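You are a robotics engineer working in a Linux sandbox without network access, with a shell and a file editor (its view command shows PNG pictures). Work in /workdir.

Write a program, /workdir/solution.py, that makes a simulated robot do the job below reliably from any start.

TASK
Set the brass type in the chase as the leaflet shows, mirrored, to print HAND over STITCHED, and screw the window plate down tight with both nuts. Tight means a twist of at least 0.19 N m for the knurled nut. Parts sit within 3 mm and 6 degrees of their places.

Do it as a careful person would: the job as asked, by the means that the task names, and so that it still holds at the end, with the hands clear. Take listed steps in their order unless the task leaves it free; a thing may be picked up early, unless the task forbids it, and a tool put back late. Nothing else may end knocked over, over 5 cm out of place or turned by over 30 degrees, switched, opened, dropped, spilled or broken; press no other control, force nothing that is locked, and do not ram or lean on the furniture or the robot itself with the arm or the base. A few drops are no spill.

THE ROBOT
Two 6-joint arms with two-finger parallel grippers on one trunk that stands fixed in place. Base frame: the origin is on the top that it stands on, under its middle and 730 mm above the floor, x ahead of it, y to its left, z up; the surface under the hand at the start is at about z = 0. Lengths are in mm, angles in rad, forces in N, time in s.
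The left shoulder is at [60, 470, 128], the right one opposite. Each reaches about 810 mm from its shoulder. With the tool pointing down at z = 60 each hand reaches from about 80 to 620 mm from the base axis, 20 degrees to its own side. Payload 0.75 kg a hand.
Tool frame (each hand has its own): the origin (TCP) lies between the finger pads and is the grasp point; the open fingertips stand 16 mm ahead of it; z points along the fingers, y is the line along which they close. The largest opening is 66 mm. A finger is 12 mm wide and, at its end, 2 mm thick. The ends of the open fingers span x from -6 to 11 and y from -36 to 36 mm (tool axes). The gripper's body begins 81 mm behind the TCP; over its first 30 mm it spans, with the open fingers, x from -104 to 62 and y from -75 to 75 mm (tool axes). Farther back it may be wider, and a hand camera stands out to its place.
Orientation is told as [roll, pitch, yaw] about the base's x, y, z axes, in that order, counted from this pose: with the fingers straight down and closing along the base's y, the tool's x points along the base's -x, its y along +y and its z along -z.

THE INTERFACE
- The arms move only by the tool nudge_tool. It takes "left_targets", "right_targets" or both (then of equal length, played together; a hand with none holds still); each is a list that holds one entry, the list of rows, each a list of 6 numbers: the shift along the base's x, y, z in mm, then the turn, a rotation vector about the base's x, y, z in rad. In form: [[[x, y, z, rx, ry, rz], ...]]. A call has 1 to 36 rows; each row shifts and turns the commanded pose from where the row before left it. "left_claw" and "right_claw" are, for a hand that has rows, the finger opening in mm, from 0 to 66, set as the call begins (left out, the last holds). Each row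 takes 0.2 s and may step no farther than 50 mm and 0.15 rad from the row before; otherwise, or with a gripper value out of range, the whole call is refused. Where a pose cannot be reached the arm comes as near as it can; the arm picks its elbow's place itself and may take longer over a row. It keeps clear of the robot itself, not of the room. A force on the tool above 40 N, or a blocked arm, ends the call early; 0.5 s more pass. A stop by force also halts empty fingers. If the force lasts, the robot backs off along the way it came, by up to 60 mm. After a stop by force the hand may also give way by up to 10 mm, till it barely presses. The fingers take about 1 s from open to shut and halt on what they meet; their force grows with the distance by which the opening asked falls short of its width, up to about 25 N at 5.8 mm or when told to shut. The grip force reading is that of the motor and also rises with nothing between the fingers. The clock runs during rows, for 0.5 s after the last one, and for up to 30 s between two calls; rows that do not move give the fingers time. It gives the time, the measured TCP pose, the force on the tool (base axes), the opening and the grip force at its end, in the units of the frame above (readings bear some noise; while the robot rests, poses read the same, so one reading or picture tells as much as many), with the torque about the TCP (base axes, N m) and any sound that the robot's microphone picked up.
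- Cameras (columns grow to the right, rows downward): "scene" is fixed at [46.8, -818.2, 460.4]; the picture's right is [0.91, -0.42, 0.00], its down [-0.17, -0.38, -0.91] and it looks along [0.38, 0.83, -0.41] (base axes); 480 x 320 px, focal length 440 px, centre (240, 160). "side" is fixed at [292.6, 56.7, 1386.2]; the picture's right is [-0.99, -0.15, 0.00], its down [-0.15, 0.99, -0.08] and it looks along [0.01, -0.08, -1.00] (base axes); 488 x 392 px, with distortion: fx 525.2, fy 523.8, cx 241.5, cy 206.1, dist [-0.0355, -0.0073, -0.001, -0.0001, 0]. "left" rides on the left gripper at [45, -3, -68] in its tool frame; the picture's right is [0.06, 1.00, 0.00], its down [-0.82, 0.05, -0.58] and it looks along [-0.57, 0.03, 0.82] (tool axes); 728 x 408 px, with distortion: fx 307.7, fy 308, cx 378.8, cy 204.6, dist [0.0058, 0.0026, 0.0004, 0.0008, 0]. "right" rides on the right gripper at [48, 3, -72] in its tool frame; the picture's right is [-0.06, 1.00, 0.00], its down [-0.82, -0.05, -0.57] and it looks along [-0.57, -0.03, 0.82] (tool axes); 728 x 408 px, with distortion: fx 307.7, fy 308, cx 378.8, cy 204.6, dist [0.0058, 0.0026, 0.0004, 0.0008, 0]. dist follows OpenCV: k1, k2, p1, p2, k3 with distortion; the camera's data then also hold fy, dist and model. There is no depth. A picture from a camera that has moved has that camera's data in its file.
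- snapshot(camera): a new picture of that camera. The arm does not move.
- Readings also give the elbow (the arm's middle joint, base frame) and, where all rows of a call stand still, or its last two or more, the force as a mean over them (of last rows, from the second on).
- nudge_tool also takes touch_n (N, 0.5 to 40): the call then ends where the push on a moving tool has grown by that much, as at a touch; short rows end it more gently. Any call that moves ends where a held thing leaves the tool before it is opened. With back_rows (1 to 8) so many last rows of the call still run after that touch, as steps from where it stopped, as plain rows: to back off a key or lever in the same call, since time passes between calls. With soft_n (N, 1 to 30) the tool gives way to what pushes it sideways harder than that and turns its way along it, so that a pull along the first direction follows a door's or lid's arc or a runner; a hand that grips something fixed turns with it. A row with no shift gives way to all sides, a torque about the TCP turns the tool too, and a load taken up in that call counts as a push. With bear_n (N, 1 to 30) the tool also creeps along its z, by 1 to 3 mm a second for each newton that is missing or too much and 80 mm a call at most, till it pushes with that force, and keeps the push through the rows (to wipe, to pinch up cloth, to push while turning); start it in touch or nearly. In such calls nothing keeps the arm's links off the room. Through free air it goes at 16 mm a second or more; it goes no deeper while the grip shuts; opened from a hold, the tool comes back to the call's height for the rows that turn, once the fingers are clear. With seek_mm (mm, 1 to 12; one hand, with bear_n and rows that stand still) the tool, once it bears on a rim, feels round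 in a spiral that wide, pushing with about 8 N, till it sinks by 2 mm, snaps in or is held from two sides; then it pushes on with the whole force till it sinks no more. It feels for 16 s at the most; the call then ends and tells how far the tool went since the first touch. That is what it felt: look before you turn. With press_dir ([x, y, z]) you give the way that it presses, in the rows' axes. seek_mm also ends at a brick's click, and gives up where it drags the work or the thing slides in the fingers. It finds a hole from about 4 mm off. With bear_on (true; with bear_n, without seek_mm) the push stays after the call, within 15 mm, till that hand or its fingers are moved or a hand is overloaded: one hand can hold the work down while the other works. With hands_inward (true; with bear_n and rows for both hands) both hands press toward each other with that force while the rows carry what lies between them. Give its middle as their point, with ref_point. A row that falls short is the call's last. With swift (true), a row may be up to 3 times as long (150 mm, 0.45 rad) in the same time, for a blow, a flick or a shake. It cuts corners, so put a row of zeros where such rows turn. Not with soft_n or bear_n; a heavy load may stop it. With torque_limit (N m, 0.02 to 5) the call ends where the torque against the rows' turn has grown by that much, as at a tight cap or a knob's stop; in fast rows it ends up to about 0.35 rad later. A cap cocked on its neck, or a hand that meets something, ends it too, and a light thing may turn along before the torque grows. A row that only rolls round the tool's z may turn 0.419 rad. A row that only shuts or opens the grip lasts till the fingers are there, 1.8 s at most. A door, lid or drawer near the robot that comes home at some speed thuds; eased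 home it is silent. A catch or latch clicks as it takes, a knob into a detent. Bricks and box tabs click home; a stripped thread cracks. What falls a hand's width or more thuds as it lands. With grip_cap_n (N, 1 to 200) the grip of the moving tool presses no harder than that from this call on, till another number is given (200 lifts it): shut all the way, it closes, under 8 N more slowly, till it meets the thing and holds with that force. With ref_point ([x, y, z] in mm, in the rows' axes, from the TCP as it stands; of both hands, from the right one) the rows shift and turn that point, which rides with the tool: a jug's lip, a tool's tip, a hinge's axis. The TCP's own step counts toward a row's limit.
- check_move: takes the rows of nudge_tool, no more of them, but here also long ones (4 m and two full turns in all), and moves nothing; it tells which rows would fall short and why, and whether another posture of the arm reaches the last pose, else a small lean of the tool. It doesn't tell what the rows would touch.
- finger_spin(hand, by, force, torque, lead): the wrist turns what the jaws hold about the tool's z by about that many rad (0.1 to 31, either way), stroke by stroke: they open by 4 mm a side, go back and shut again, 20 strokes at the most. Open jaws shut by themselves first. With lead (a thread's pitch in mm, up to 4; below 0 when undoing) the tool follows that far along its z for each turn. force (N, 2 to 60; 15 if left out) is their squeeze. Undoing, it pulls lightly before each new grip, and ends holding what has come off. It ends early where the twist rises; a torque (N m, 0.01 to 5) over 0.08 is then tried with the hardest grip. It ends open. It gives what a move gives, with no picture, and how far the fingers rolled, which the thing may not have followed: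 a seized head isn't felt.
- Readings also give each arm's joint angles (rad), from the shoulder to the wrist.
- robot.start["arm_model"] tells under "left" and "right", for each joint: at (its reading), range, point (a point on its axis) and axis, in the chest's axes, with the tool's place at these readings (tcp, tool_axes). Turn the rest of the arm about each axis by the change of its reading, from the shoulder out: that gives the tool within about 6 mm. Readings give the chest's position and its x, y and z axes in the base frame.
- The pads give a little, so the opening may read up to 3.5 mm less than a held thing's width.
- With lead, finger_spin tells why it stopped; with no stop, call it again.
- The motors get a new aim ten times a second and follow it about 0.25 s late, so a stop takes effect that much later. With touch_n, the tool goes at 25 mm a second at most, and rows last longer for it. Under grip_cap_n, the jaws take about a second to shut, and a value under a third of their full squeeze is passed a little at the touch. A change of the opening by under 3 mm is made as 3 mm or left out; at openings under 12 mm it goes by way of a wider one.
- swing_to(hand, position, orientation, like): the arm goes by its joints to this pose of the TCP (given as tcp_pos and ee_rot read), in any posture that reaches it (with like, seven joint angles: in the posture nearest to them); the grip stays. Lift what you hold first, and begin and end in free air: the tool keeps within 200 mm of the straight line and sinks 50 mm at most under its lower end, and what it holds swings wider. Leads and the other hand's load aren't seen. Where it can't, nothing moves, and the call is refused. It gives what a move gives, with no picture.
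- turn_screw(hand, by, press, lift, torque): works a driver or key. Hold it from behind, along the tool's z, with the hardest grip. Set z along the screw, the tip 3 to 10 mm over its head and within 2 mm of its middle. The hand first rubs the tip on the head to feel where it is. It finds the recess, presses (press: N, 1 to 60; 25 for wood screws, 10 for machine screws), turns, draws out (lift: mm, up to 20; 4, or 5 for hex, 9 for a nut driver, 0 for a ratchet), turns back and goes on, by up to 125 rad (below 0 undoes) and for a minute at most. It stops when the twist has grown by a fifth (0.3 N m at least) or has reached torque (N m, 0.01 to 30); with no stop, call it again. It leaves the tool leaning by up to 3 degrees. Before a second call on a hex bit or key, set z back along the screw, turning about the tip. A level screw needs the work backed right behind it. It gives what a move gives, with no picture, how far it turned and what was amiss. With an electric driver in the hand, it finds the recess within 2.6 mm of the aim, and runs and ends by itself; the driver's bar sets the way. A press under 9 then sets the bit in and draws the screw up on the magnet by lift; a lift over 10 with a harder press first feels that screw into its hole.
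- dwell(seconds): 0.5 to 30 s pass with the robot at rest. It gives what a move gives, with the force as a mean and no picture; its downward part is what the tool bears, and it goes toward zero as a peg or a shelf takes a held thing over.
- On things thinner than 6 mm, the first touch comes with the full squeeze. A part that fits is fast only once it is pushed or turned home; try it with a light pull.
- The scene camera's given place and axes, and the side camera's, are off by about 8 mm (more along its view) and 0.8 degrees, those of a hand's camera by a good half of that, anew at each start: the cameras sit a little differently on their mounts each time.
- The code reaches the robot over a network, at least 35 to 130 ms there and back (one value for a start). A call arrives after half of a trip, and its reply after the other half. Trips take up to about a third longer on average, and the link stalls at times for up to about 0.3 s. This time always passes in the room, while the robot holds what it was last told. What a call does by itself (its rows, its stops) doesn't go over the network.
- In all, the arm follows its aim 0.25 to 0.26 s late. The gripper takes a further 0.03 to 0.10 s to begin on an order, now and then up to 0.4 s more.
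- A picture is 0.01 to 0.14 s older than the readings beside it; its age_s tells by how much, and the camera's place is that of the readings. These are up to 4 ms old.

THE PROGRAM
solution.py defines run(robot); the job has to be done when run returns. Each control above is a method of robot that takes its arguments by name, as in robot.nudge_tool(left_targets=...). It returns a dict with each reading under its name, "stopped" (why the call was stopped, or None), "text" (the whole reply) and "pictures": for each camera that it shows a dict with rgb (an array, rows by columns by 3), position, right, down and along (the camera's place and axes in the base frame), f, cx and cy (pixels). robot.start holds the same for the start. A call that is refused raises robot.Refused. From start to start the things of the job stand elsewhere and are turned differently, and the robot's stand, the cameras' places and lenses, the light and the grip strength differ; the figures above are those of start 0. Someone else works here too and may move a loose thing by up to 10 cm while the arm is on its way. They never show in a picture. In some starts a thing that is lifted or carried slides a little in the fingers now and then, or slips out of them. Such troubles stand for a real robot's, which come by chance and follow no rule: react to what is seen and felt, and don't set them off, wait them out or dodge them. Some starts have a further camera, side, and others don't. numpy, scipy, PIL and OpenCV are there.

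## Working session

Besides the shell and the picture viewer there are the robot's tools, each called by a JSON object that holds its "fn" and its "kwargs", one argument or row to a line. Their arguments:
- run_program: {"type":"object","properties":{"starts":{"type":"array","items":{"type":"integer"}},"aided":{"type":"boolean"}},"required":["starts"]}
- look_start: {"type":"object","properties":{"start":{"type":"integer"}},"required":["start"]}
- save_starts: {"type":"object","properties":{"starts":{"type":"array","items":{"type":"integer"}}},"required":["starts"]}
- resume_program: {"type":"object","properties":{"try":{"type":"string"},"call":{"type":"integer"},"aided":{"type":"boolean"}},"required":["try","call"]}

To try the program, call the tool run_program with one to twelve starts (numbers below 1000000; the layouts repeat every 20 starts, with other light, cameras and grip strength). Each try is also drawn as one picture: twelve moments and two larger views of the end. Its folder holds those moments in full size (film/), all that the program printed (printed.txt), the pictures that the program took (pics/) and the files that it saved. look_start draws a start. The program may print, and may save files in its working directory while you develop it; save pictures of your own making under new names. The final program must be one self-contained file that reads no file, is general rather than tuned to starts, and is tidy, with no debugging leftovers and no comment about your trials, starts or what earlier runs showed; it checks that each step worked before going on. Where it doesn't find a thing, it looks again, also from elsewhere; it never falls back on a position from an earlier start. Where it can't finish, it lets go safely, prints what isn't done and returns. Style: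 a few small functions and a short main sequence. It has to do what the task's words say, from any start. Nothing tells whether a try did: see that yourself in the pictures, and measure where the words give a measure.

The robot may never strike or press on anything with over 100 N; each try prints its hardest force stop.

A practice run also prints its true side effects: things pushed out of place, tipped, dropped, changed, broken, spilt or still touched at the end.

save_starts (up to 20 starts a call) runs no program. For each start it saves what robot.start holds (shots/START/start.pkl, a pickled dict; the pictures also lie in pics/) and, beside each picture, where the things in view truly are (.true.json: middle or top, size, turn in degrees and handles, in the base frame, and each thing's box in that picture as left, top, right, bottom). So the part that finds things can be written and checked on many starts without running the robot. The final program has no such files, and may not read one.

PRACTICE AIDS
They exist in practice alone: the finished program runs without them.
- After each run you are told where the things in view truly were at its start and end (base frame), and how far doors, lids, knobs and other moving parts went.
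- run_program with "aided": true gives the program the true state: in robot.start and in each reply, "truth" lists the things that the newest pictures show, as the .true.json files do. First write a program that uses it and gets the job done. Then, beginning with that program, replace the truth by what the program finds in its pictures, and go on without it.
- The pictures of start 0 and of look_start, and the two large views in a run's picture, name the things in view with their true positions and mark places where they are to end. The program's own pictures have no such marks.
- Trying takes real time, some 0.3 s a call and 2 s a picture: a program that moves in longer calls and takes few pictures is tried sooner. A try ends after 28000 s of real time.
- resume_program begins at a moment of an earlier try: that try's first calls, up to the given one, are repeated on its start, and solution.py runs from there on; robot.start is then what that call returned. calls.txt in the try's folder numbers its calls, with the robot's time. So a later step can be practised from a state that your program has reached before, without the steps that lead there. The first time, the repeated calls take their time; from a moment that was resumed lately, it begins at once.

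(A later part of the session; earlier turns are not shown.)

```bash
cd /workdir; cat src/d_view.py src/e_find.py
```

```text
# ---------------------------------------------------------------- pictures

def sample(image, pixels):
    flat = np.asarray(pixels, np.float32).reshape(-1, 2)
    rows = np.zeros((-(-len(flat) // 1024) * 1024 or 1024, 2), np.float32)
    rows[:len(flat)] = flat
    values = cv2.remap(image, rows.reshape(-1, 1024, 2), None, cv2.INTER_LINEAR, borderMode=cv2.BORDER_REPLICATE)
    return values.reshape(len(rows), -1)[:len(flat)].reshape(np.shape(pixels)[:-1] + image.shape[2:])


def camera_pose(picture):
    axes = np.array([picture["right"], picture["down"], picture["along"]]).T
    return frame(rot(rotvec(axes)), picture["position"])


class View:
    """A hand camera's picture, undistorted and colour balanced, with the poses of the camera and the hand."""

    def __init__(self, picture, hand, mount):
        self.focal = np.array([picture["f"], picture.get("fy", picture["f"])])
        self.centre = np.array([picture["cx"], picture["cy"]])
        matrix = np.r_[np.c_[np.diag(self.focal), self.centre], [Z]]
        rgb = cv2.undistort(picture["rgb"], matrix, np.asarray(picture.get("dist", np.zeros(5)), float))
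        rgb = cv2.GaussianBlur(rgb.astype(np.float32), (0, 0), 0.6)
        few = rgb[8:-8:4, 8:-8:4].reshape(-1, 3)
        tint = few / (few.mean(1, keepdims=True) + 1)
        grey = few[(abs(tint[:, 1] - tint[:, ::2].mean(1)) < 0.08) & (abs(tint[:, 0] - tint[:, 2]) < 0.3)].mean(0)
        self.rgb = rgb * np.float32(grey.mean() / grey * 100 / np.median(rgb[8:110:4, 8:-8:4].mean(2)))
        self.size = np.array(rgb.shape[1::-1])
        self.hidden = np.zeros(rgb.shape[:2], np.uint8)
        self.hand, self.pose = hand, hand @ mount

    def hide_fingers(self, opening):
        for side in (-1, 1):
            outer, tip, heel, inner = finger_corners(opening, side)
            ring = self.project(apply(self.hand, [outer + Y * side * 300, outer, tip, heel, 2.3 * inner - 1.3 * heel]))
            self.hide(np.vstack([ring, [ring[-1, 0], 2000], [ring[0, 0], 2000]]))
        return self

    def hide(self, ring):
        ring = ring.round().astype(np.int32)
        cv2.polylines(cv2.fillPoly(self.hidden, [ring], 1), [ring], True, 1, 5)

    def silhouette(self, thing):
        return cv2.convexHull(self.project(corners(thing)).astype(np.float32))[:, 0]

    @property
    def eye(self):
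        return self.pose[:3, 3]

    def project(self, points):
        local = apply(inv(self.pose), points)
        return local[..., :2] / np.maximum(local[..., 2:], 1) * self.focal + self.centre

    def rays(self, pixels):
        flat = (np.asarray(pixels, float) - self.centre) / self.focal
        return unit(np.concatenate([flat, np.ones_like(flat[..., :1])], -1) @ self.pose[:3, :3].T)

    def on_level(self, pixels, z):
        rays = self.rays(pixels)
        return self.eye + rays * (z - self.eye[2]) / np.minimum(rays[..., 2:], -0.05)

    def shows(self, pixels):
        inside = ((pixels > (9, 6)) & (pixels < self.size - 9)).all(-1)
        return inside & (sample(self.hidden, pixels) == 0)

    def mat(self, points):
        """For each point: 1 where the green mat shows, -1 where something else does, 0 where nothing does."""
        pixels = self.project(points)
        colour = sample(self.rgb, pixels)
        return np.where(colour[..., 1] > 1.2 * colour[..., 0], 1, -1) * self.shows(pixels)


def expected_edges(view, shape, pose, others, hidden_too=False):
    """The shape's points that should show as edges, with the picture's normal and colour channel for each."""
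    local = np.vstack([np.pad(shape.edges, ((0, 0), (0, 2))), shape.marks])
    if not hidden_too:
        local = local[view.shows(view.project(apply(pose, local[:, :3])))]
    points, ways, facing = apply(pose, local[:, :3]), local[:, 3:6] @ pose[:3, :3].T, local[:, 7]
    pixels, distance = view.project(points), norm(points - view.eye)
    normals = unit(view.project(points + 0.2 * ways) - pixels) @ [[0, -1], [1, 0]]
    rays = view.rays(np.vstack([pixels + 0.7 * normals, pixels - 0.7 * normals, pixels]))
    depth, material = (a.reshape(3, -1) for a in cast(view.eye, rays, [(shape, pose), *others]))
    contrast = LEVELS[material[0]] - LEVELS[material[1]]
    channel = (contrast != 0).argmax(1)
    sign = np.sign(contrast[np.arange(len(points)), channel]) * (abs(depth[:2] - distance).min(0) < 4)
    sign = np.where(facing, facing * ((view.eye - points) @ pose[:3, 2]) > 0.25 * distance, sign)
    keep = (sign != 0) & (depth[2] > distance - 0.3)
    return local[keep, :3], (normals * sign[:, None])[keep], np.where(facing, local[:, 6], channel)[keep].astype(int)


def find_edges(view, pixels, normals, channel, span):
    """Offset along each normal of the clearest step in colour within the span, and whether it is one."""
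    offsets = np.arange(-span - 1, span + 1.01, 0.5)
    sideways = normals @ [[0, 1], [-1, 0]]
    spots = pixels[:, None] + normals[:, None] * offsets[:, None]
    colour = np.mean([sample(view.rgb, spots + s * sideways[:, None]) for s in (-1.5, 0, 1.5)], 0)
    profile = np.einsum("nkc,nc->nk", colour, CHANNELS[channel])
    rise, middles = profile[:, 3:] - profile[:, :-3], (offsets[3:] + offsets[:-3]) / 2
    best = np.clip((rise * (1 - 0.4 * (middles / (span + 1)) ** 2)).argmax(1), 1, len(middles) - 2)
    a, b, c = (rise[np.arange(len(best)), best + k] for k in (-1, 0, 1))
    offset = middles[best] + 0.25 * np.clip((a - c) / np.minimum(a - 2 * b + c, -1e-6), -2, 2)
    strong = b > 3 + 0.04 * colour.mean((1, 2))
    return offset, strong & view.shows(pixels + normals * offset[:, None])


def fit(view, shape, guess, spread, others=(), spans=(5, 3, 2, 2), axes=np.eye(3)):
    """Move the shape onto its edges in the picture. The spread is that of the guess, along and about the axes.

    Returns the pose, the share of the expected edge points that were found, and their number.
    """
    pose, stiffness = guess, np.kron(np.eye(2), axes) / spread @ (np.kron(np.eye(2), axes) / spread).T
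    for span in spans:
        local, normals, channel = expected_edges(view, shape, pose, others)
        if len(local) < 12:
            return pose, 0.0, 0
        pixels = view.project(apply(pose, local))
        offset, valid = find_edges(view, pixels, normals, channel, span)
        targets = pixels + normals * offset[:, None]
        for scale in (span / 2, span / 4, span / 5):
            points = apply(pose, local)
            pixels = view.project(points)
            error = ((targets - pixels) * normals).sum(1)
            slope = np.stack([((view.project(points + 0.1 * a) - pixels) * normals).sum(1) for a in (X, Y, Z)], 1) * 10
            jacobian = np.c_[slope, np.cross(points - pose[:3, 3], slope)]
            weighted = jacobian.T * (valid / (1 + (error / scale) ** 2) / max(1, scale) ** 2)
            pull = weighted @ error + stiffness @ between(pose, guess)
            pose = moved(pose, np.linalg.solve(weighted @ jacobian + stiffness, pull))
    found = valid & (abs(error) < np.maximum(0.8, shape.play * view.focal[0] / norm(points - view.eye)))
    return pose, found.mean(), found.sum()


def search(view, shape, guess, reach, step, turns=(0,), others=()):
    """The few poses, within reach of the guess along the base's axes and at one of the turns, with the best edges."""
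    local, normals, channel = expected_edges(view, shape, guess, others, hidden_too=True)
    shifts = grid(*[np.linspace(-r, r, 2 * round(r / step) + 1) for r in reach])
    near = view.shows(view.project(apply(guess, local) + grid(*[[-r, r] for r in reach])[:, None])).any(0)
    groups = [np.flatnonzero(near & (np.arctan2(*normals.T) % PI // (PI / 6) == k)) for k in range(6)]
    some = np.concatenate([group[::len(group) // 60 + 1] for group in groups])
    if not len(some):
        return [guess]
    blur = 0.5 * step * view.focal[0] / norm(guess[:3, 3] - view.eye)
    colours, scores, best = cv2.GaussianBlur(view.rgb, (0, 0), blur), [], []
    poses = [moved(guess, np.r_[0, 0, 0, 0, 0, angle]) for angle in turns]
    for pose in poses:
        pixels = view.project(apply(pose, local[some]) + shifts[:, None])
        rise = sample(colours, pixels + 1.3 * blur * normals[some]) - sample(colours, pixels - 1.3 * blur * normals[some])
        scores.append((np.clip((rise * CHANNELS[channel[some]]).sum(-1), -8, 10) * view.shows(pixels)).sum(1))
    scores, ray = np.array(scores), unit(guess[:3, 3] - view.eye)
    for _ in range(4):
        angle, k = np.unravel_index(scores.argmax(), scores.shape)
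        best.append(shift(*shifts[k]) @ poses[angle])
        scores[:, norm(np.cross(shifts - shifts[k], ray)) < 2.5 * step] = -np.inf
    return best


# ---------------------------------------------------------------- finding things

LOOSE = np.array([10, 10, 10, 0.05, 0.05, 0.15])


def find_mount(view, opening):
    """The camera's true pose in the hand's frame, from the fingers in its picture, and how well they fit."""
    shape = finger_shape(opening)
    local, normals, _ = expected_edges(view, shape, view.hand, [])
    shifts = grid(np.arange(-16, 17.0), np.arange(-12, 13.0), np.arange(-21, 22, 1.5))
    pixels = view.project(apply(view.hand, local + shifts[:, None]))
    light = cv2.GaussianBlur(np.log(view.rgb.mean(2) + 10), (0, 0), 1.5)
    score = np.minimum(sample(light, pixels + 3 * normals) - sample(light, pixels - 3 * normals), 0.5).mean(1)
    guess = view.hand @ shift(*shifts[score.argmax()])
    hand, share, _ = fit(view, shape, guess, [5, 5, 5, 0.003, 0.003, 0.003], spans=(6, 4, 2, 2))
    return inv(hand) @ view.pose, share


def resting_faces():
    """Each way that a block can rest: its name, the outline of the bright face on top, and its pose under that."""
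    faces = [(name, rings, shift(z=-FACE)) for name, rings in GLYPHS.items() if rings]
    faces.append((BLANK, [BODY], shift(z=-body_top(BLANK))))
    for name in (UNREAD, BLANK):
        top = body_top(name)
        half = np.array([[0, 9.8], [5.2, 9.8], [5.2, 6.95], [top, 6.95]]) - (10, 0)
        faces.append((name, [np.vstack([half * (1, -1), half[::-1]])], shift(-10, 0, -7.35) @ turn(Y * PI / 2)))
        droop = turn(X * (PI / 2 + np.arctan(2.9 / (top - 5.2))))
        faces.append((name, [box(-7.35, 7.35, -top / 2, top / 2)], droop @ shift(0, -7.5, -top / 2)))
    return faces + [(UNREAD, [FOOT], turn(X * PI))]


def face_templates():
    """Small pictures, a pixel to the millimetre, of each face at each turn, and the area in which each counts."""
    poses, pictures, areas = [], [], []
    for name, rings, pose in resting_faces():
        for angle in np.arange(36) * PI / 18:
            corners = [((ring @ rot(Z * angle)[:2, :2].T + 15) * 4 * 16 + 24).round().astype(np.int32) for ring in rings]
            face = cv2.fillPoly(np.zeros((124, 124), np.uint8), corners, 255, cv2.LINE_8, 4)
            area = cv2.dilate(face, cv2.getStructuringElement(cv2.MORPH_ELLIPSE, (23, 23)))
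            poses.append((name, turn(Z * angle) @ pose))
            pictures.append(cv2.resize(cv2.GaussianBlur(face, (0, 0), 1.5), (31, 31), interpolation=cv2.INTER_AREA))
            areas.append(cv2.resize(area, (31, 31), interpolation=cv2.INTER_AREA) > 127)
    pictures, areas = (np.reshape(a, (len(poses), -1)).astype(np.float32) for a in (pictures, areas))
    pictures -= (pictures * areas).sum(1, keepdims=True) / areas.sum(1, keepdims=True)
    return poses, unit(pictures * areas), areas


FACE_POSES, FACE_PICTURES, FACE_AREAS = face_templates()


def brass_spots(view):
    """The picture's brightness in brass, and the middles of the bright patches."""
    red, blue = view.rgb[..., 0], view.rgb[..., 2]
    brass = np.maximum(red - blue, 0) * red / 150
    peaks = cv2.dilate(brass, np.ones((17, 17), np.uint8))
    bright = (brass > 0.55 * peaks) & (peaks > 25) & (blue < 0.85 * red) & (view.hidden == 0)
    _, _, stats, middles = cv2.connectedComponentsWithStats(bright.astype(np.uint8))
    ground = view.on_level(middles, 30)
    distance = norm(ground - view.eye)
    slant = (ground - view.eye) @ view.pose[:3, 2] / distance
    area = stats[:, 4] * distance ** 3 * slant ** 3 / view.focal.prod() / (view.eye[2] - 30)
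    keep = (area > 15) & (area < 750) & (distance < max(1.7 * (view.eye[2] - 30), 220))
    return brass, middles[keep][np.argsort(-area[keep])]


def block_guesses(view, brass, spot):
    """Names and poses of the blocks whose top face looks most like the patch, best first."""
    offsets, guesses = grid(np.arange(-3, 4.0), np.arange(-3, 4.0))[:, ::-1], []
    for level in (17, 30, 43):
        middle = view.on_level(spot, level)
        patch = sample(brass, view.project(middle + grid(np.arange(-18, 19), np.arange(-18, 19), [0])[:, [1, 0, 2]]))
        windows = np.lib.stride_tricks.sliding_window_view(np.sqrt(patch + 5).reshape(37, 37), (31, 31)).reshape(49, -1)
        spread = windows ** 2 @ FACE_AREAS.T - (windows @ FACE_AREAS.T) ** 2 / FACE_AREAS.sum(1)
        match = windows @ FACE_PICTURES.T / np.sqrt(np.maximum(spread, 1))
        for k in np.argsort(-match.max(0))[:24]:
            name, pose = FACE_POSES[k]
            guesses.append((match[:, k].max(), name, shift(*middle + np.r_[offsets[match[:, k].argmax()], 0]) @ pose))
    guesses.sort(key=lambda guess: -guess[0])
    chosen = []
    for match, name, pose in guesses:
        if match > max(0.6, guesses[0][0] - 0.15) and not any(name == n and alike(name, pose, p) for _, n, p in chosen):
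            chosen.append((match, name, pose))
    return chosen[:5]


def alike(name, a, b):
    """Whether a block is turned about the same way in both poses."""
    along_row = a[:3, 0] @ b[:3, 0]
    return a[:3, 2] @ b[:3, 2] > 0.8 and (abs(along_row) if name in HALF_WAY_ROUND else along_row) > 0.8


def find_blocks(view, wanted):
    """The blocks in the picture, as far as wanted says so of their places."""
    brass, spots = brass_spots(view)
    found = []
    for spot in spots:
        known = cast(view.eye, view.rays([spot]), [(SHAPES[thing.name], thing.pose) for thing in found])[1][0]
        if known == GROUND and wanted(view.on_level(spot, 30)):
            results = []
            for match, name, guess in block_guesses(view, brass, spot):
                pose, share, count = fit(view, SHAPES[name], guess, LOOSE)
                if share > 0.55 and count > 40:
                    results.append(Thing(name, pose, (share + match) / 2, view))
            found += sorted(results, key=lambda thing: -thing.quality)[:1]
    return [way_round(view, thing) if thing.name == "S" else thing for thing in found]


def way_round(view, thing):
    """An S is not quite the same upside down: the way round in which its outline fits more evenly."""
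    def misfit(guess):
        pose = fit(view, FACE_OF_S, guess, [3, 3, 3, .02, .02, .1], spans=(2, 2, 2))[0]
        local, normals, channel = expected_edges(view, FACE_OF_S, pose, [])
        if not len(local):
            return 1
        offset = find_edges(view, view.project(apply(pose, local)), normals, channel, 2)[0]
        return np.minimum((offset - np.median(offset)) ** 2, 1).mean()

    return thing._replace(pose=min(thing.pose, thing.pose @ turn(Z * PI), key=misfit))


def dark_spots(view):
    """The picture's brightness as it sets a nut off from the mat, where it is grey, and the small black patches."""
    scale, spots = view.focal[0] / (view.eye[2] - 10), []
    light = cv2.GaussianBlur(-view.rgb @ CHANNELS[DARK].astype(np.float32), (0, 0), 1)
    around = cv2.morphologyEx(light, cv2.MORPH_CLOSE, np.ones((int(45 * scale),) * 2, np.uint8))
    red, green, blue = cv2.split(cv2.GaussianBlur(view.rgb, (0, 0), 1))
    grey = (red < 1.2 * blue + 4) & ((green < 1.15 * red + 3) | (light < 0.33 * around))
    grey = np.float32(grey & (around > 20) & (view.hidden == 0))
    for level in (0.68, 0.45, 0.3):
        black = grey * (light < level * around)
        density = cv2.GaussianBlur(black, (0, 0), 7 * scale)
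        peaks = (density > 0.22) & (density == cv2.dilate(density, np.ones((int(25 * scale),) * 2, np.uint8)))
        spots += [spot for spot in cv2.connectedComponentsWithStats(peaks.astype(np.uint8))[3][1:]
                  if view.shows(spot + circle(11 * scale)).all() and sample(black, spot + circle(24 * scale)).mean() < 0.35
                  and all(norm(spot - other) > 1.5 * scale for other in spots)]
    return light, grey, np.reshape(spots, (-1, 2))


def find_nuts(view, wanted):
    """The nuts in the picture, flat, leaning or on edge: grey within their outline, and darker all round than beyond."""
    light, grey, spots = dark_spots(view)
    results, found, even = [], [], copy.copy(view)
    even.rgb = 70 * np.log1p(view.rgb / 15)  # shadows weigh less
    for middle in filter(wanted, view.on_level(spots, 15)):
        for yaw, tilt in [(0, 0), *grid(np.arange(6) * PI / 3, [0.8]), *grid(np.arange(6) * PI / 6, [PI / 2])]:
            guess = upright(*middle, yaw) @ turn(Y * tilt)
            pose, share, _ = fit(even, SHAPES[NUT], guess, [10, 10, 10, .2, .2, .2], spans=(5, 3, 2))
            if share > 0.5 and -40 < pose[2, 3] < 70:
                nut = Thing(NUT, pose @ turn(X * PI * (pose[2, 2] < 0)), 0, view)
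                ring = outline(view.silhouette(nut), 0, 1.0)
                ring, step = ring[:, :2], ring[:, 3:5] @ [[0, 2], [-2, 0]] * view.focal[0] / norm(middle - view.eye)
                inside, outside = sample(light, ring + step), sample(light, ring - step)
                contrast = ((outside > 1.25 * inside) & view.shows(ring)).mean()
                dark = np.percentile(inside, 30) < min(0.6 * np.median(outside), 36)
                if dark and sample(grey, ring + 1.5 * step).mean() > 0.75:
                    results.append(nut._replace(quality=(share + 2 * contrast) / 3 + 0.03 * stands(nut)))
    for nut in sorted(results, key=lambda nut: -nut.quality):
        if nut.quality > 0.8 and all(apart(nut, other) > 20 for other in found):
            found.append(nut)
    return found


def find_flat(views, shape):
    """The chase or the plate, by its outline against the mat: its pose and how well it fits."""
    spots = grid(np.arange(-140, 141, 2), np.arange(-140, 141, 2), [-5000])
    solid = np.float32(cast(Z * 5000, unit(spots), [(shape, np.eye(4))])[1] != GROUND).reshape(141, 141)
    rim = cv2.dilate(solid, np.ones((11, 11), np.uint8)) - solid
    pattern = rim / rim.sum() - solid / solid.sum()
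    turned = {angle: cv2.warpAffine(pattern, cv2.getRotationMatrix2D((70, 70), np.degrees(angle), 1), (141, 141))
              for angle in np.arange(45) * PI / 45}
    table, guesses = grid(np.arange(-40, 700, 2), np.arange(-500, 500, 2), [30]).reshape(370, 500, 3), []
    for view in views:
        mat = view.mat(table).astype(np.float32)
        for angle, pattern in turned.items():
            _, score, _, (column, row) = cv2.minMaxLoc(cv2.matchTemplate(mat, pattern, cv2.TM_CCORR))
            guesses.append((score, view, upright(*table[row + 70, column + 70], angle)))
    guesses.sort(key=lambda guess: -guess[0])
    results = [locate(view, shape, guess @ turn(Z * half), 12) for _, view, guess in guesses[:4] for half in (0, PI)]
    return max(results, key=lambda result: result[1] * result[2])[:2]


def locate(view, shape, guess, reach, others=()):
    """Fit a long, level shape that lies within reach of the guess."""
    spread, step = [reach] * 3 + [.01 + reach / 500] * 3, min(3, reach / 4)
    if reach <= 2:
        return fit(view, shape, guess, spread, others, (3, 2, 2))
    guesses = search(view, shape, guess, (reach, reach, min(reach, 12)), step, np.r_[-1, 0, 1] * step / 70, others)
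    results = [fit(view, shape, guess, spread, others, (6, 4, 3)) for guess in guesses[:1 + 3 * (reach > 12)]]
    return fit(view, shape, max(results, key=lambda result: result[1] * result[2])[0], spread, others, (3, 2, 2))
```

```bash
cd /workdir; cat src/f_arm.py src/g_bench.py
```

```text
# ---------------------------------------------------------------- the arms

TRAVEL = 110  # the height at which the hands move about
FULL = 200  # the cap that leaves the grip its full force


class Arm:
    """One arm. Its poses are the hand's: level when the fingers point down, x away from the camera, z up."""

    USED = [0, 1, 3, 4, 5, 6]

    def __init__(self, robot, hand):
        self.robot, self.hand, self.side = robot, hand, 1 if hand == "left" else -1
        model = robot.start["arm_model"][hand]
        chest = frame(np.transpose(robot.start["chest axes"]), robot.start["chest position"])
        self.at, self.ranges = np.array(model["at"])[self.USED], np.array(model["range"])[self.USED]
        self.points = apply(chest, model["point"])[self.USED]
        self.axes = unit(np.array(model["axis"])[self.USED] @ chest[:3, :3].T)
        self.home = chest @ frame(rot(rotvec(np.transpose(model["tool_axes"]))), model["tcp"]) @ turn(Y * PI)
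        self.read(robot.start)
        self.mount = self.given_mount = inv(self.pose) @ camera_pose(robot.start["pictures"][hand])
        self.aim, self.plan, self.way, self.held = self.pose, self.joints, np.zeros(6), None

    def read(self, reply):
        self.reply, self.opening = reply, reply[self.hand + "_opening"]
        axes = Rotation.from_euler("xyz", reply[self.hand + "_ee_rot"]).as_matrix()
        self.pose = frame(axes, reply[self.hand + "_tcp_pos"])
        self.joints = self.solve(self.pose, np.array(reply[self.hand + "_joint angles"])[self.USED])

    def forward(self, joints):
        """The hand's pose at these joint angles, and its Jacobian."""
        pose, axes, points = np.eye(4), [], []
        for axis, point, angle in zip(self.axes, self.points, joints - self.at):
            axes.append(pose[:3, :3] @ axis)
            points.append(apply(pose, point))
            spin = rot(axis * angle)
            pose = pose @ frame(spin, point - spin @ point)
        pose = pose @ self.home
        return pose, np.c_[np.cross(axes, pose[:3, 3] - points), axes].T

    def solve(self, pose, near=None):
        """Joint angles for the pose: close to those given, or else with the elbow up and the wrist unwound."""
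        if near is None:
            out = pose[:2, 3] + 200 * pose[:2, 2] - self.points[0, :2]
            bearing, first = (np.arctan2(v[1], v[0]) for v in (out, self.home[:2, 3] - self.points[0, :2]))
            near = np.array([self.at[0] + (bearing - first) * self.axes[0, 2], 0.3, 1.2, 0, 1.6, 0])
            reached, jacobian = self.forward(near)
            near[5] = wrap(heading(pose) - heading(reached)) * np.sign(jacobian[5, 5])
        joints, weights = np.array(near, float), np.array([1, 1, 1, 200, 200, 200])
        for _ in range(30):
            reached, jacobian = self.forward(joints)
            error, jacobian = between(reached, pose) * weights, jacobian * weights[:, None]
            if norm(error) < 0.002:
                break
            step = np.linalg.solve(jacobian.T @ jacobian + (4 + 120 * min(norm(error), 40)) * np.eye(6), jacobian.T @ error)
            joints += step * min(1, 0.4 / abs(step).max())
        return joints

    def winding(self, pose=None):
        """The last joint's angle, now or at a pose, counted anticlockwise about the hand's z."""
        return (self.joints if pose is None else self.solve(pose))[5] * np.sign(self.axes[5] @ self.home[:3, 2])

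    def strain(self, poses):
        """How awkward each pose is for the arm: 0 if it is easy, without end if it is near a joint's limit."""
        upper, fore, hand = norm(np.diff([*self.points[[1, 2, 4]], self.home[:3, 3]], axis=0))
        wrist = poses[..., :3, 3] + hand * poses[..., :3, 2] - self.points[1]
        bend = np.arccos(np.clip((norm(wrist) ** 2 - upper ** 2 - fore ** 2) / (2 * upper * fore), -1, 1))
        slope = (np.arcsin(unit(wrist)[..., 2]) - bend / 2)[..., None]
        forearm = np.einsum("...i,...ij", unit(wrist * (1, 1, 0)) * np.cos(slope) + Z * np.sin(slope), poses[..., :3, :3])
        roll, pitch = abs(np.arctan2(forearm[..., 1], forearm[..., 0])), np.arccos(-forearm[..., 2])
        easy = (bend > 0.3) & (bend < 2.7) & (slope[..., 0] + bend > 0.27) & (pitch < 2.1) & (roll < 2.8)
        return np.where(easy, 0.6 * np.maximum(0.75 - bend, 0) + np.maximum(bend - 2.3, 0) + 0.02 * roll ** 2, np.inf)

    def reaches(self, *goals):
        """Whether the hand gets to these poses without meeting the robot; None while the other arm is in the way."""
        if min(norm(apply(goals[-1], [0 * Z, 150 * Z])[:, :2] - post).min() for post in (self.points[1, :2], 0)) > 260:
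            return True
        poses = [self.aim, *[self.forward(joints)[0] for joints in self.route(self.joints, goals[0], 45)][3::4], *goals]
        rows = [between(a, b).tolist() for a, b in zip(poses, poses[1:])]
        text = self.robot.check_move(**{self.hand + "_targets": [rows]})["text"]
        short = text.split("(")[0].replace(",", " ").split()
        return None if "other arm" in text else all(str(len(rows) - k) not in short for k in range(len(goals)))

    def lag(self, joints, way):
        """How far friction and weight leave each joint behind its aim when it moves that way."""
        reach = abs(self.forward(joints)[1][2, 1])
        return np.where(way > 0, [4, 0, 3, 3, 4, 4], [-3, -0.095 * reach, -17, -3, -5, -4]) / 1000

    def route(self, joints, goal, pace):
        """Joint angles along a straight line to the goal, the wrist turning the way that it has room for."""
        start, end = self.forward(joints)[0], self.solve(goal)
        count = int(max(norm(goal[:3, 3] - start[:3, 3]) / pace, abs(end - joints)[3:].max() / 0.14)) + 1
        for share in np.arange(1, count + 1) / count:
            blend = joints + share * (end - joints)
            place = start[:3, 3] + share * (goal[:3, 3] - start[:3, 3])
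            yield self.solve(frame(self.forward(blend)[0][:3, :3], place), blend)

    def push(self, *goals, pace=10, opening=None):
        """Go on from the last goal, whether or not something has held the hand back."""
        lag, aims = self.solve(self.aim, self.plan) - self.plan, []
        for goal in goals:
            for joints in list(self.route(self.plan, goal, pace)):
                step = joints - self.plan
                way = np.where(abs(step) > 0.001, np.sign(step), self.way)
                fresh = (way != self.way) | (abs(step) > 0.02)
                lag = np.where(fresh, self.lag(joints, way), lag)
                if not aims and (fresh & (abs(step) < 0.02))[1:3].any():
                    aims.append(self.forward(self.plan + lag)[0])
                aims.append(self.forward(joints + lag)[0])
                self.plan, self.way = joints, way
        self.send(aims, opening)

    def go(self, *goals, pace=45, opening=None):
        """Move through free air from where the hand is."""
        if norm(between(self.aim, self.pose)[3:]) > 0.35:
            self.swing(self.rest(self.joints), self.joints)
        self.plan = self.joints
        self.push(*goals, pace=pace, opening=opening)

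    def travel(self, goal, opening=None):
        """Go over the top of everything, and make the aim known again if the arm has fallen short."""
        high = [shift(z=TRAVEL - pose[2, 3]) @ pose for pose in (self.pose, goal) if pose[2, 3] < TRAVEL - 15]
        self.go(*(high if norm(goal[:2, 3] - self.pose[:2, 3]) > 20 else []), goal, goal, opening=opening)
        if norm(between(self.pose, goal) * [1, 1, 1, 200, 200, 200]) > 20:
            self.swing(goal)

    def settle(self, goal, within=1.0, tries=4):
        for _ in range(tries):
            if norm(between(self.pose, goal) * [1, 1, 0.6, 40, 40, 70]) < within:
                break
            self.go(goal)

    def rest(self, joints, lowering=0.5):
        """The aim that leaves the joints at these angles, with no urge to creep."""
        return self.forward(joints + lowering * self.lag(joints, 1) + (1 - lowering) * self.lag(joints, -1))[0]

    def relax(self, goal=None, lowering=0.5, opening=None):
        """Aim at where the hand is, or at a goal close by, so that it presses on nothing."""
        self.plan, self.way = self.joints if goal is None else self.solve(goal, self.joints), np.zeros(6)
        self.send([self.rest(self.plan, lowering)] * (1 if opening is None else 2), opening)

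    def send(self, aims, opening=None, **options):
        rows = []
        for aim in aims:
            step = between(self.aim, aim)
            count = int(max(norm(step[:3]) / 49, norm(step[3:]) / 0.148)) + 1
            rows += [(step / count).tolist()] * count
            self.aim = aim
        claw = {} if opening is None else {self.hand + "_claw": opening}
        for first in range(0, len(rows), 36):
            self.read(self.robot.nudge_tool(**{self.hand + "_targets": [rows[first:first + 36]]}, **claw, **options))
            if self.reply["stopped"]:
                self.aim = self.pose
                raise Trouble(self.reply["stopped"])

    def grip(self, opening, **options):
        self.send([self.aim] * 2, opening, **options)

    def roll(self, angle, pace=0.41, **options):
        """Turn the last joint alone; why it was stopped, if it was."""
        count = int(abs(angle) / pace) + 1
        rows = [[0, 0, 0, *(self.aim[:3, 2] * angle / count).tolist()]] * count
        self.read(self.robot.nudge_tool(**{self.hand + "_targets": [rows]}, **options))
        self.aim, stopped = self.aim @ turn(Z * angle), self.reply["stopped"]
        if stopped:
            self.aim = self.pose
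            self.swing(self.rest(self.joints), self.joints)
        return stopped or ""

    def swing(self, goal, near=None):
        """Go by the joints, which also makes the aim known again."""
        angles, joints = Rotation.from_matrix(goal[:3, :3]).as_euler("xyz").tolist(), self.solve(goal, near)
        like = np.insert(joints, 2, 0).tolist()
        self.read(self.robot.swing_to(hand=self.hand, position=goal[:3, 3].tolist(), orientation=angles, like=like))
        self.plan, self.way, self.aim = joints, np.zeros(6), goal

    def view(self, picture):
        return View(picture, camera_pose(picture) @ inv(self.given_mount), self.mount)

    def look(self):
        return self.view(self.robot.snapshot(camera=self.hand)["pictures"][self.hand]).hide_fingers(self.opening)

    def park(self):
        self.swing(upright(230, 380 * self.side, 250, 0))

    def calibrate(self):
        """Find where the camera truly sits, from the start's picture and from the parking place."""
        first = find_mount(self.view(self.robot.start["pictures"][self.hand]), self.opening)
        self.park()
        second = find_mount(self.view(self.robot.snapshot(camera=self.hand)["pictures"][self.hand]), self.opening)
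        self.mount = max(first, second, key=lambda result: result[1])[0]


# ---------------------------------------------------------------- the bench

MAT = 15.0
SPOTS = grid(np.arange(120, 521, 20), np.arange(-400, 401, 20), [MAT])
DISC = np.array([point for point in grid(np.arange(-36, 37, 9), np.arange(-36, 37, 9), [0]) if norm(point) < 38])


class Bench:
    """The two arms, and what is known of the things before them."""

    def __init__(self, robot):
        self.arms = [Arm(robot, hand) for hand in HANDS]
        self.arm, self.chase, self.count, self.surveys = None, None, 0, 0
        self.things, self.failed, self.troubles, self.on_stud, self.strokes = [], [], 0, False, 0
        self.free, self.green = np.zeros(len(SPOTS), bool), np.zeros(len(SPOTS), bool)

    def use(self, arm):
        if self.arm not in (None, arm):
            self.arm.travel(shift(z=max(0, 160 - self.arm.pose[2, 3])) @ self.arm.pose)
            self.arm.park()
        self.arm = arm

    def viewpoints(self):
        """Arms and poses from which the whole table shows; they differ from one survey to the next."""
        back, aside, height = [(0, 0, 220), (40, 40, 170), (15, -25, 190)][self.surveys % 3]
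        self.surveys += 1
        rows = [(130, 0.3), (170 + back, 0), (255 + back, 0), (340 + back, 0), (400, -0.15)]
        return [(arm, shift(x, arm.side * y, height) @ turn(Y * pitch)) for arm in self.arms
                for y, order in ((320 + aside, 1), (135 + aside, -1)) for x, pitch in rows[::order]]

    def pictures(self, viewpoints):
        for arm, pose in viewpoints:
            self.use(arm)
            arm.travel(pose, None if arm.held else 66)
            yield arm.look()

    def survey(self):
        """Look at everything afresh."""
        views = list(self.pictures(self.viewpoints()))
        chase, share = find_flat(views, CHASES[self.count])
        if share < 0.55:
            raise Trouble("the chase was not found")
        self.chase, self.things = chase, []
        for view in views:
            self.note_room(view)
        for view in views:
            self.note_things(view)
        if self.count <= len(TYPE):
            plate, share = find_flat(views, SHAPES[PLATE])
            self.things += [Thing(PLATE, plate, share)] * bool(share > 0.5)

    def note_room(self, view):
        """Note where the mat is, and where it is bare."""
        seen = view.mat(SPOTS[:, None] + DISC)
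        near = norm(SPOTS - view.eye) < 2 * (view.eye[2] - MAT)
        covered, bare = (seen < 0).sum(1) > 1, (seen > 0).mean(1) > 0.8
        self.free = np.where(near & (covered | bare), ~covered, self.free)
        self.green |= near & (view.mat(SPOTS) > 0) & ((seen > 0).mean(1) > 0.3)

    def behind_mat(self, point):
        """Whether the point lies beyond the mat's far edge, where the leaflet stands."""
        edge = SPOTS[self.green & (abs(SPOTS[:, 1] - np.clip(point[1], -150, 150)) < 50), 0]
        return point[0] > edge.max(initial=0) + 45 + 0.2 * max(0, abs(point[1]) - 150)

    def note_things(self, view, around=None):
        """Add the loose things in the picture to those known. Around the given point they replace the old ones."""
        chase, margin = self.chase, 45
        if view.shows(view.project(apply(chase, grid([-100, -50, 0, 50, 100], [-30, 30], [0])))).any():
            pose, share, count = locate(view, CHASES[self.count], chase, 33)
            if share > 0.55 and count > 100:
                chase, margin = pose, 0

        def loose(point):
            mounted = [seat[:3, 3] for name, seat in zip(PARTS[:self.count], SEATS) if name != PLATE]
            return not self.behind_mat(point) and all(norm((apply(inv(chase), point) - place)[:2]) > 10 + margin
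                                                      for place in mounted)

        def wanted(point):
            return loose(point) and (around is None or norm(point[:2] - around[:2]) < 120)

        blocks = find_blocks(view, wanted) if self.count < len(TYPE) else []
        seen = [thing for thing in blocks + find_nuts(view, wanted) if loose(middle_of(thing))]
        seen = seen if around is None else list(map(above_table, seen))
        unmatched = [thing for thing in self.things if thing.name != PLATE]
        for thing in sorted(seen, key=lambda new: min([apart(new, old) for old in unmatched], default=0)):
            old = min(unmatched, key=lambda old: apart(thing, old), default=None)
            if old is not None and apart(thing, old) < 45:
                unmatched = [other for other in unmatched if other is not old]
                if around is None and worth(old) > worth(thing):
                    continue
                self.forget(old)
            self.things.append(thing)
        if around is not None:
            self.forget(*[old for old in unmatched if self.in_plain_sight(old, view)
                          and norm(middle_of(old)[:2] - around[:2]) < 100])
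            self.chase = chase if norm(chase[:2, 3] - self.chase[:2, 3]) > 20 else self.chase
        return seen

    @staticmethod
    def in_plain_sight(thing, view):
        return view.shows(view.project(middle_of(thing) + DISC * 0.7)).all()

    def forget(self, *things):
        self.things = [thing for thing in self.things if not any(thing is other for other in things)]

    def views_near(self, point):
        """Pictures from all viewpoints, beginning with those nearest to the point."""
        return self.pictures(sorted(self.viewpoints(), key=lambda viewpoint: (
            viewpoint[0].side * point[1] < 0, norm(viewpoint[1][:2, 3] - point[:2]))))

    def find_chase(self):
        holder = self.arm
        for view in self.views_near(self.chase[:3, 3]):
            pose, share = find_flat([view], CHASES[self.count])
            if share > 0.6 and view.shows(view.project(apply(pose, grid([-110, 0, 110], [-30, 30], [0])))).mean() > 0.6:
                self.chase = pose
                break
        self.use(holder)

    def search_for(self, names, near):
        """Look around, beginning where the thing was last known, till one with any of these names shows."""
        if PLATE in names:
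            return self.survey()
        for view in self.views_near(near):
            self.note_room(view)
            self.note_things(view)
            if any(thing.name in names and thing.quality > 0.77 for thing in self.things):
                return

    def under(self, thing):
        """The chase as a body in a picture, if the thing is at the seat that comes next."""
        near = norm(thing.pose[:2, 3] - (self.chase @ SEATS[self.count])[:2, 3]) < 12
        return [(CHASES[self.count], self.chase)] * int(near)

    def obstacles(self, thing):
        """Boxes that the hand keeps clear of when it goes for the thing: the pose and half the size of each."""
        posts = [(0, 0, 43, 38), (0, 0, 22, 110)]  # the robot's mast and the bases of its arms: place, radius, height
        posts += [(*arm.points[1, :2], *size) for arm in self.arms for size in ((100, 13), (62, 160))]
        boxes = [(upright(x, y, 0, k * PI / 4), (r, 0.41 * r, height)) for x, y, r, height in posts for k in range(4)]
        boxes += [(self.chase @ shift(z=-8), (118, 38, 8))]
        boxes += [(self.chase @ seat @ shift(z=12), (7.5, 7, 12)) for seat in SEATS[:min(self.count, len(TYPE))]]
        boxes += [(self.chase @ shift(x, 0, 6), (3, 3, 7)) for x in (-STUD, STUD)]
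        for other in self.things:
            if other.name == PLATE != thing.name or norm(middle_of(other)[:2] - middle_of(thing)[:2]) > 10:
                size = {NUT: (13, 13, 4.5), PLATE: (113, 29, 2)}.get(other.name, (7.2, 9, 12))
                boxes.append((frame(other.pose[:3, :3], middle_of(other)), size))
        return boxes


def above_table(thing):
    """The thing drawn nearer along the line of sight, if it seems to lie deeper than the table's top."""
    ray = thing.view.eye - middle_of(thing)
    return thing._replace(pose=shift(*ray / ray[2] * max(0, -3 - corners(thing)[:, 2].min())) @ thing.pose)


def apart(a, b):
    """How unlikely it is that two sightings are of the same thing."""
    return norm(middle_of(a)[:2] - middle_of(b)[:2]) + 29 * (a.name != b.name)


def worth(thing):
    """How far a sighting is to be trusted."""
    return thing.quality - (norm(middle_of(thing) - thing.view.eye) / 2000 if thing.view else 0.3)
```

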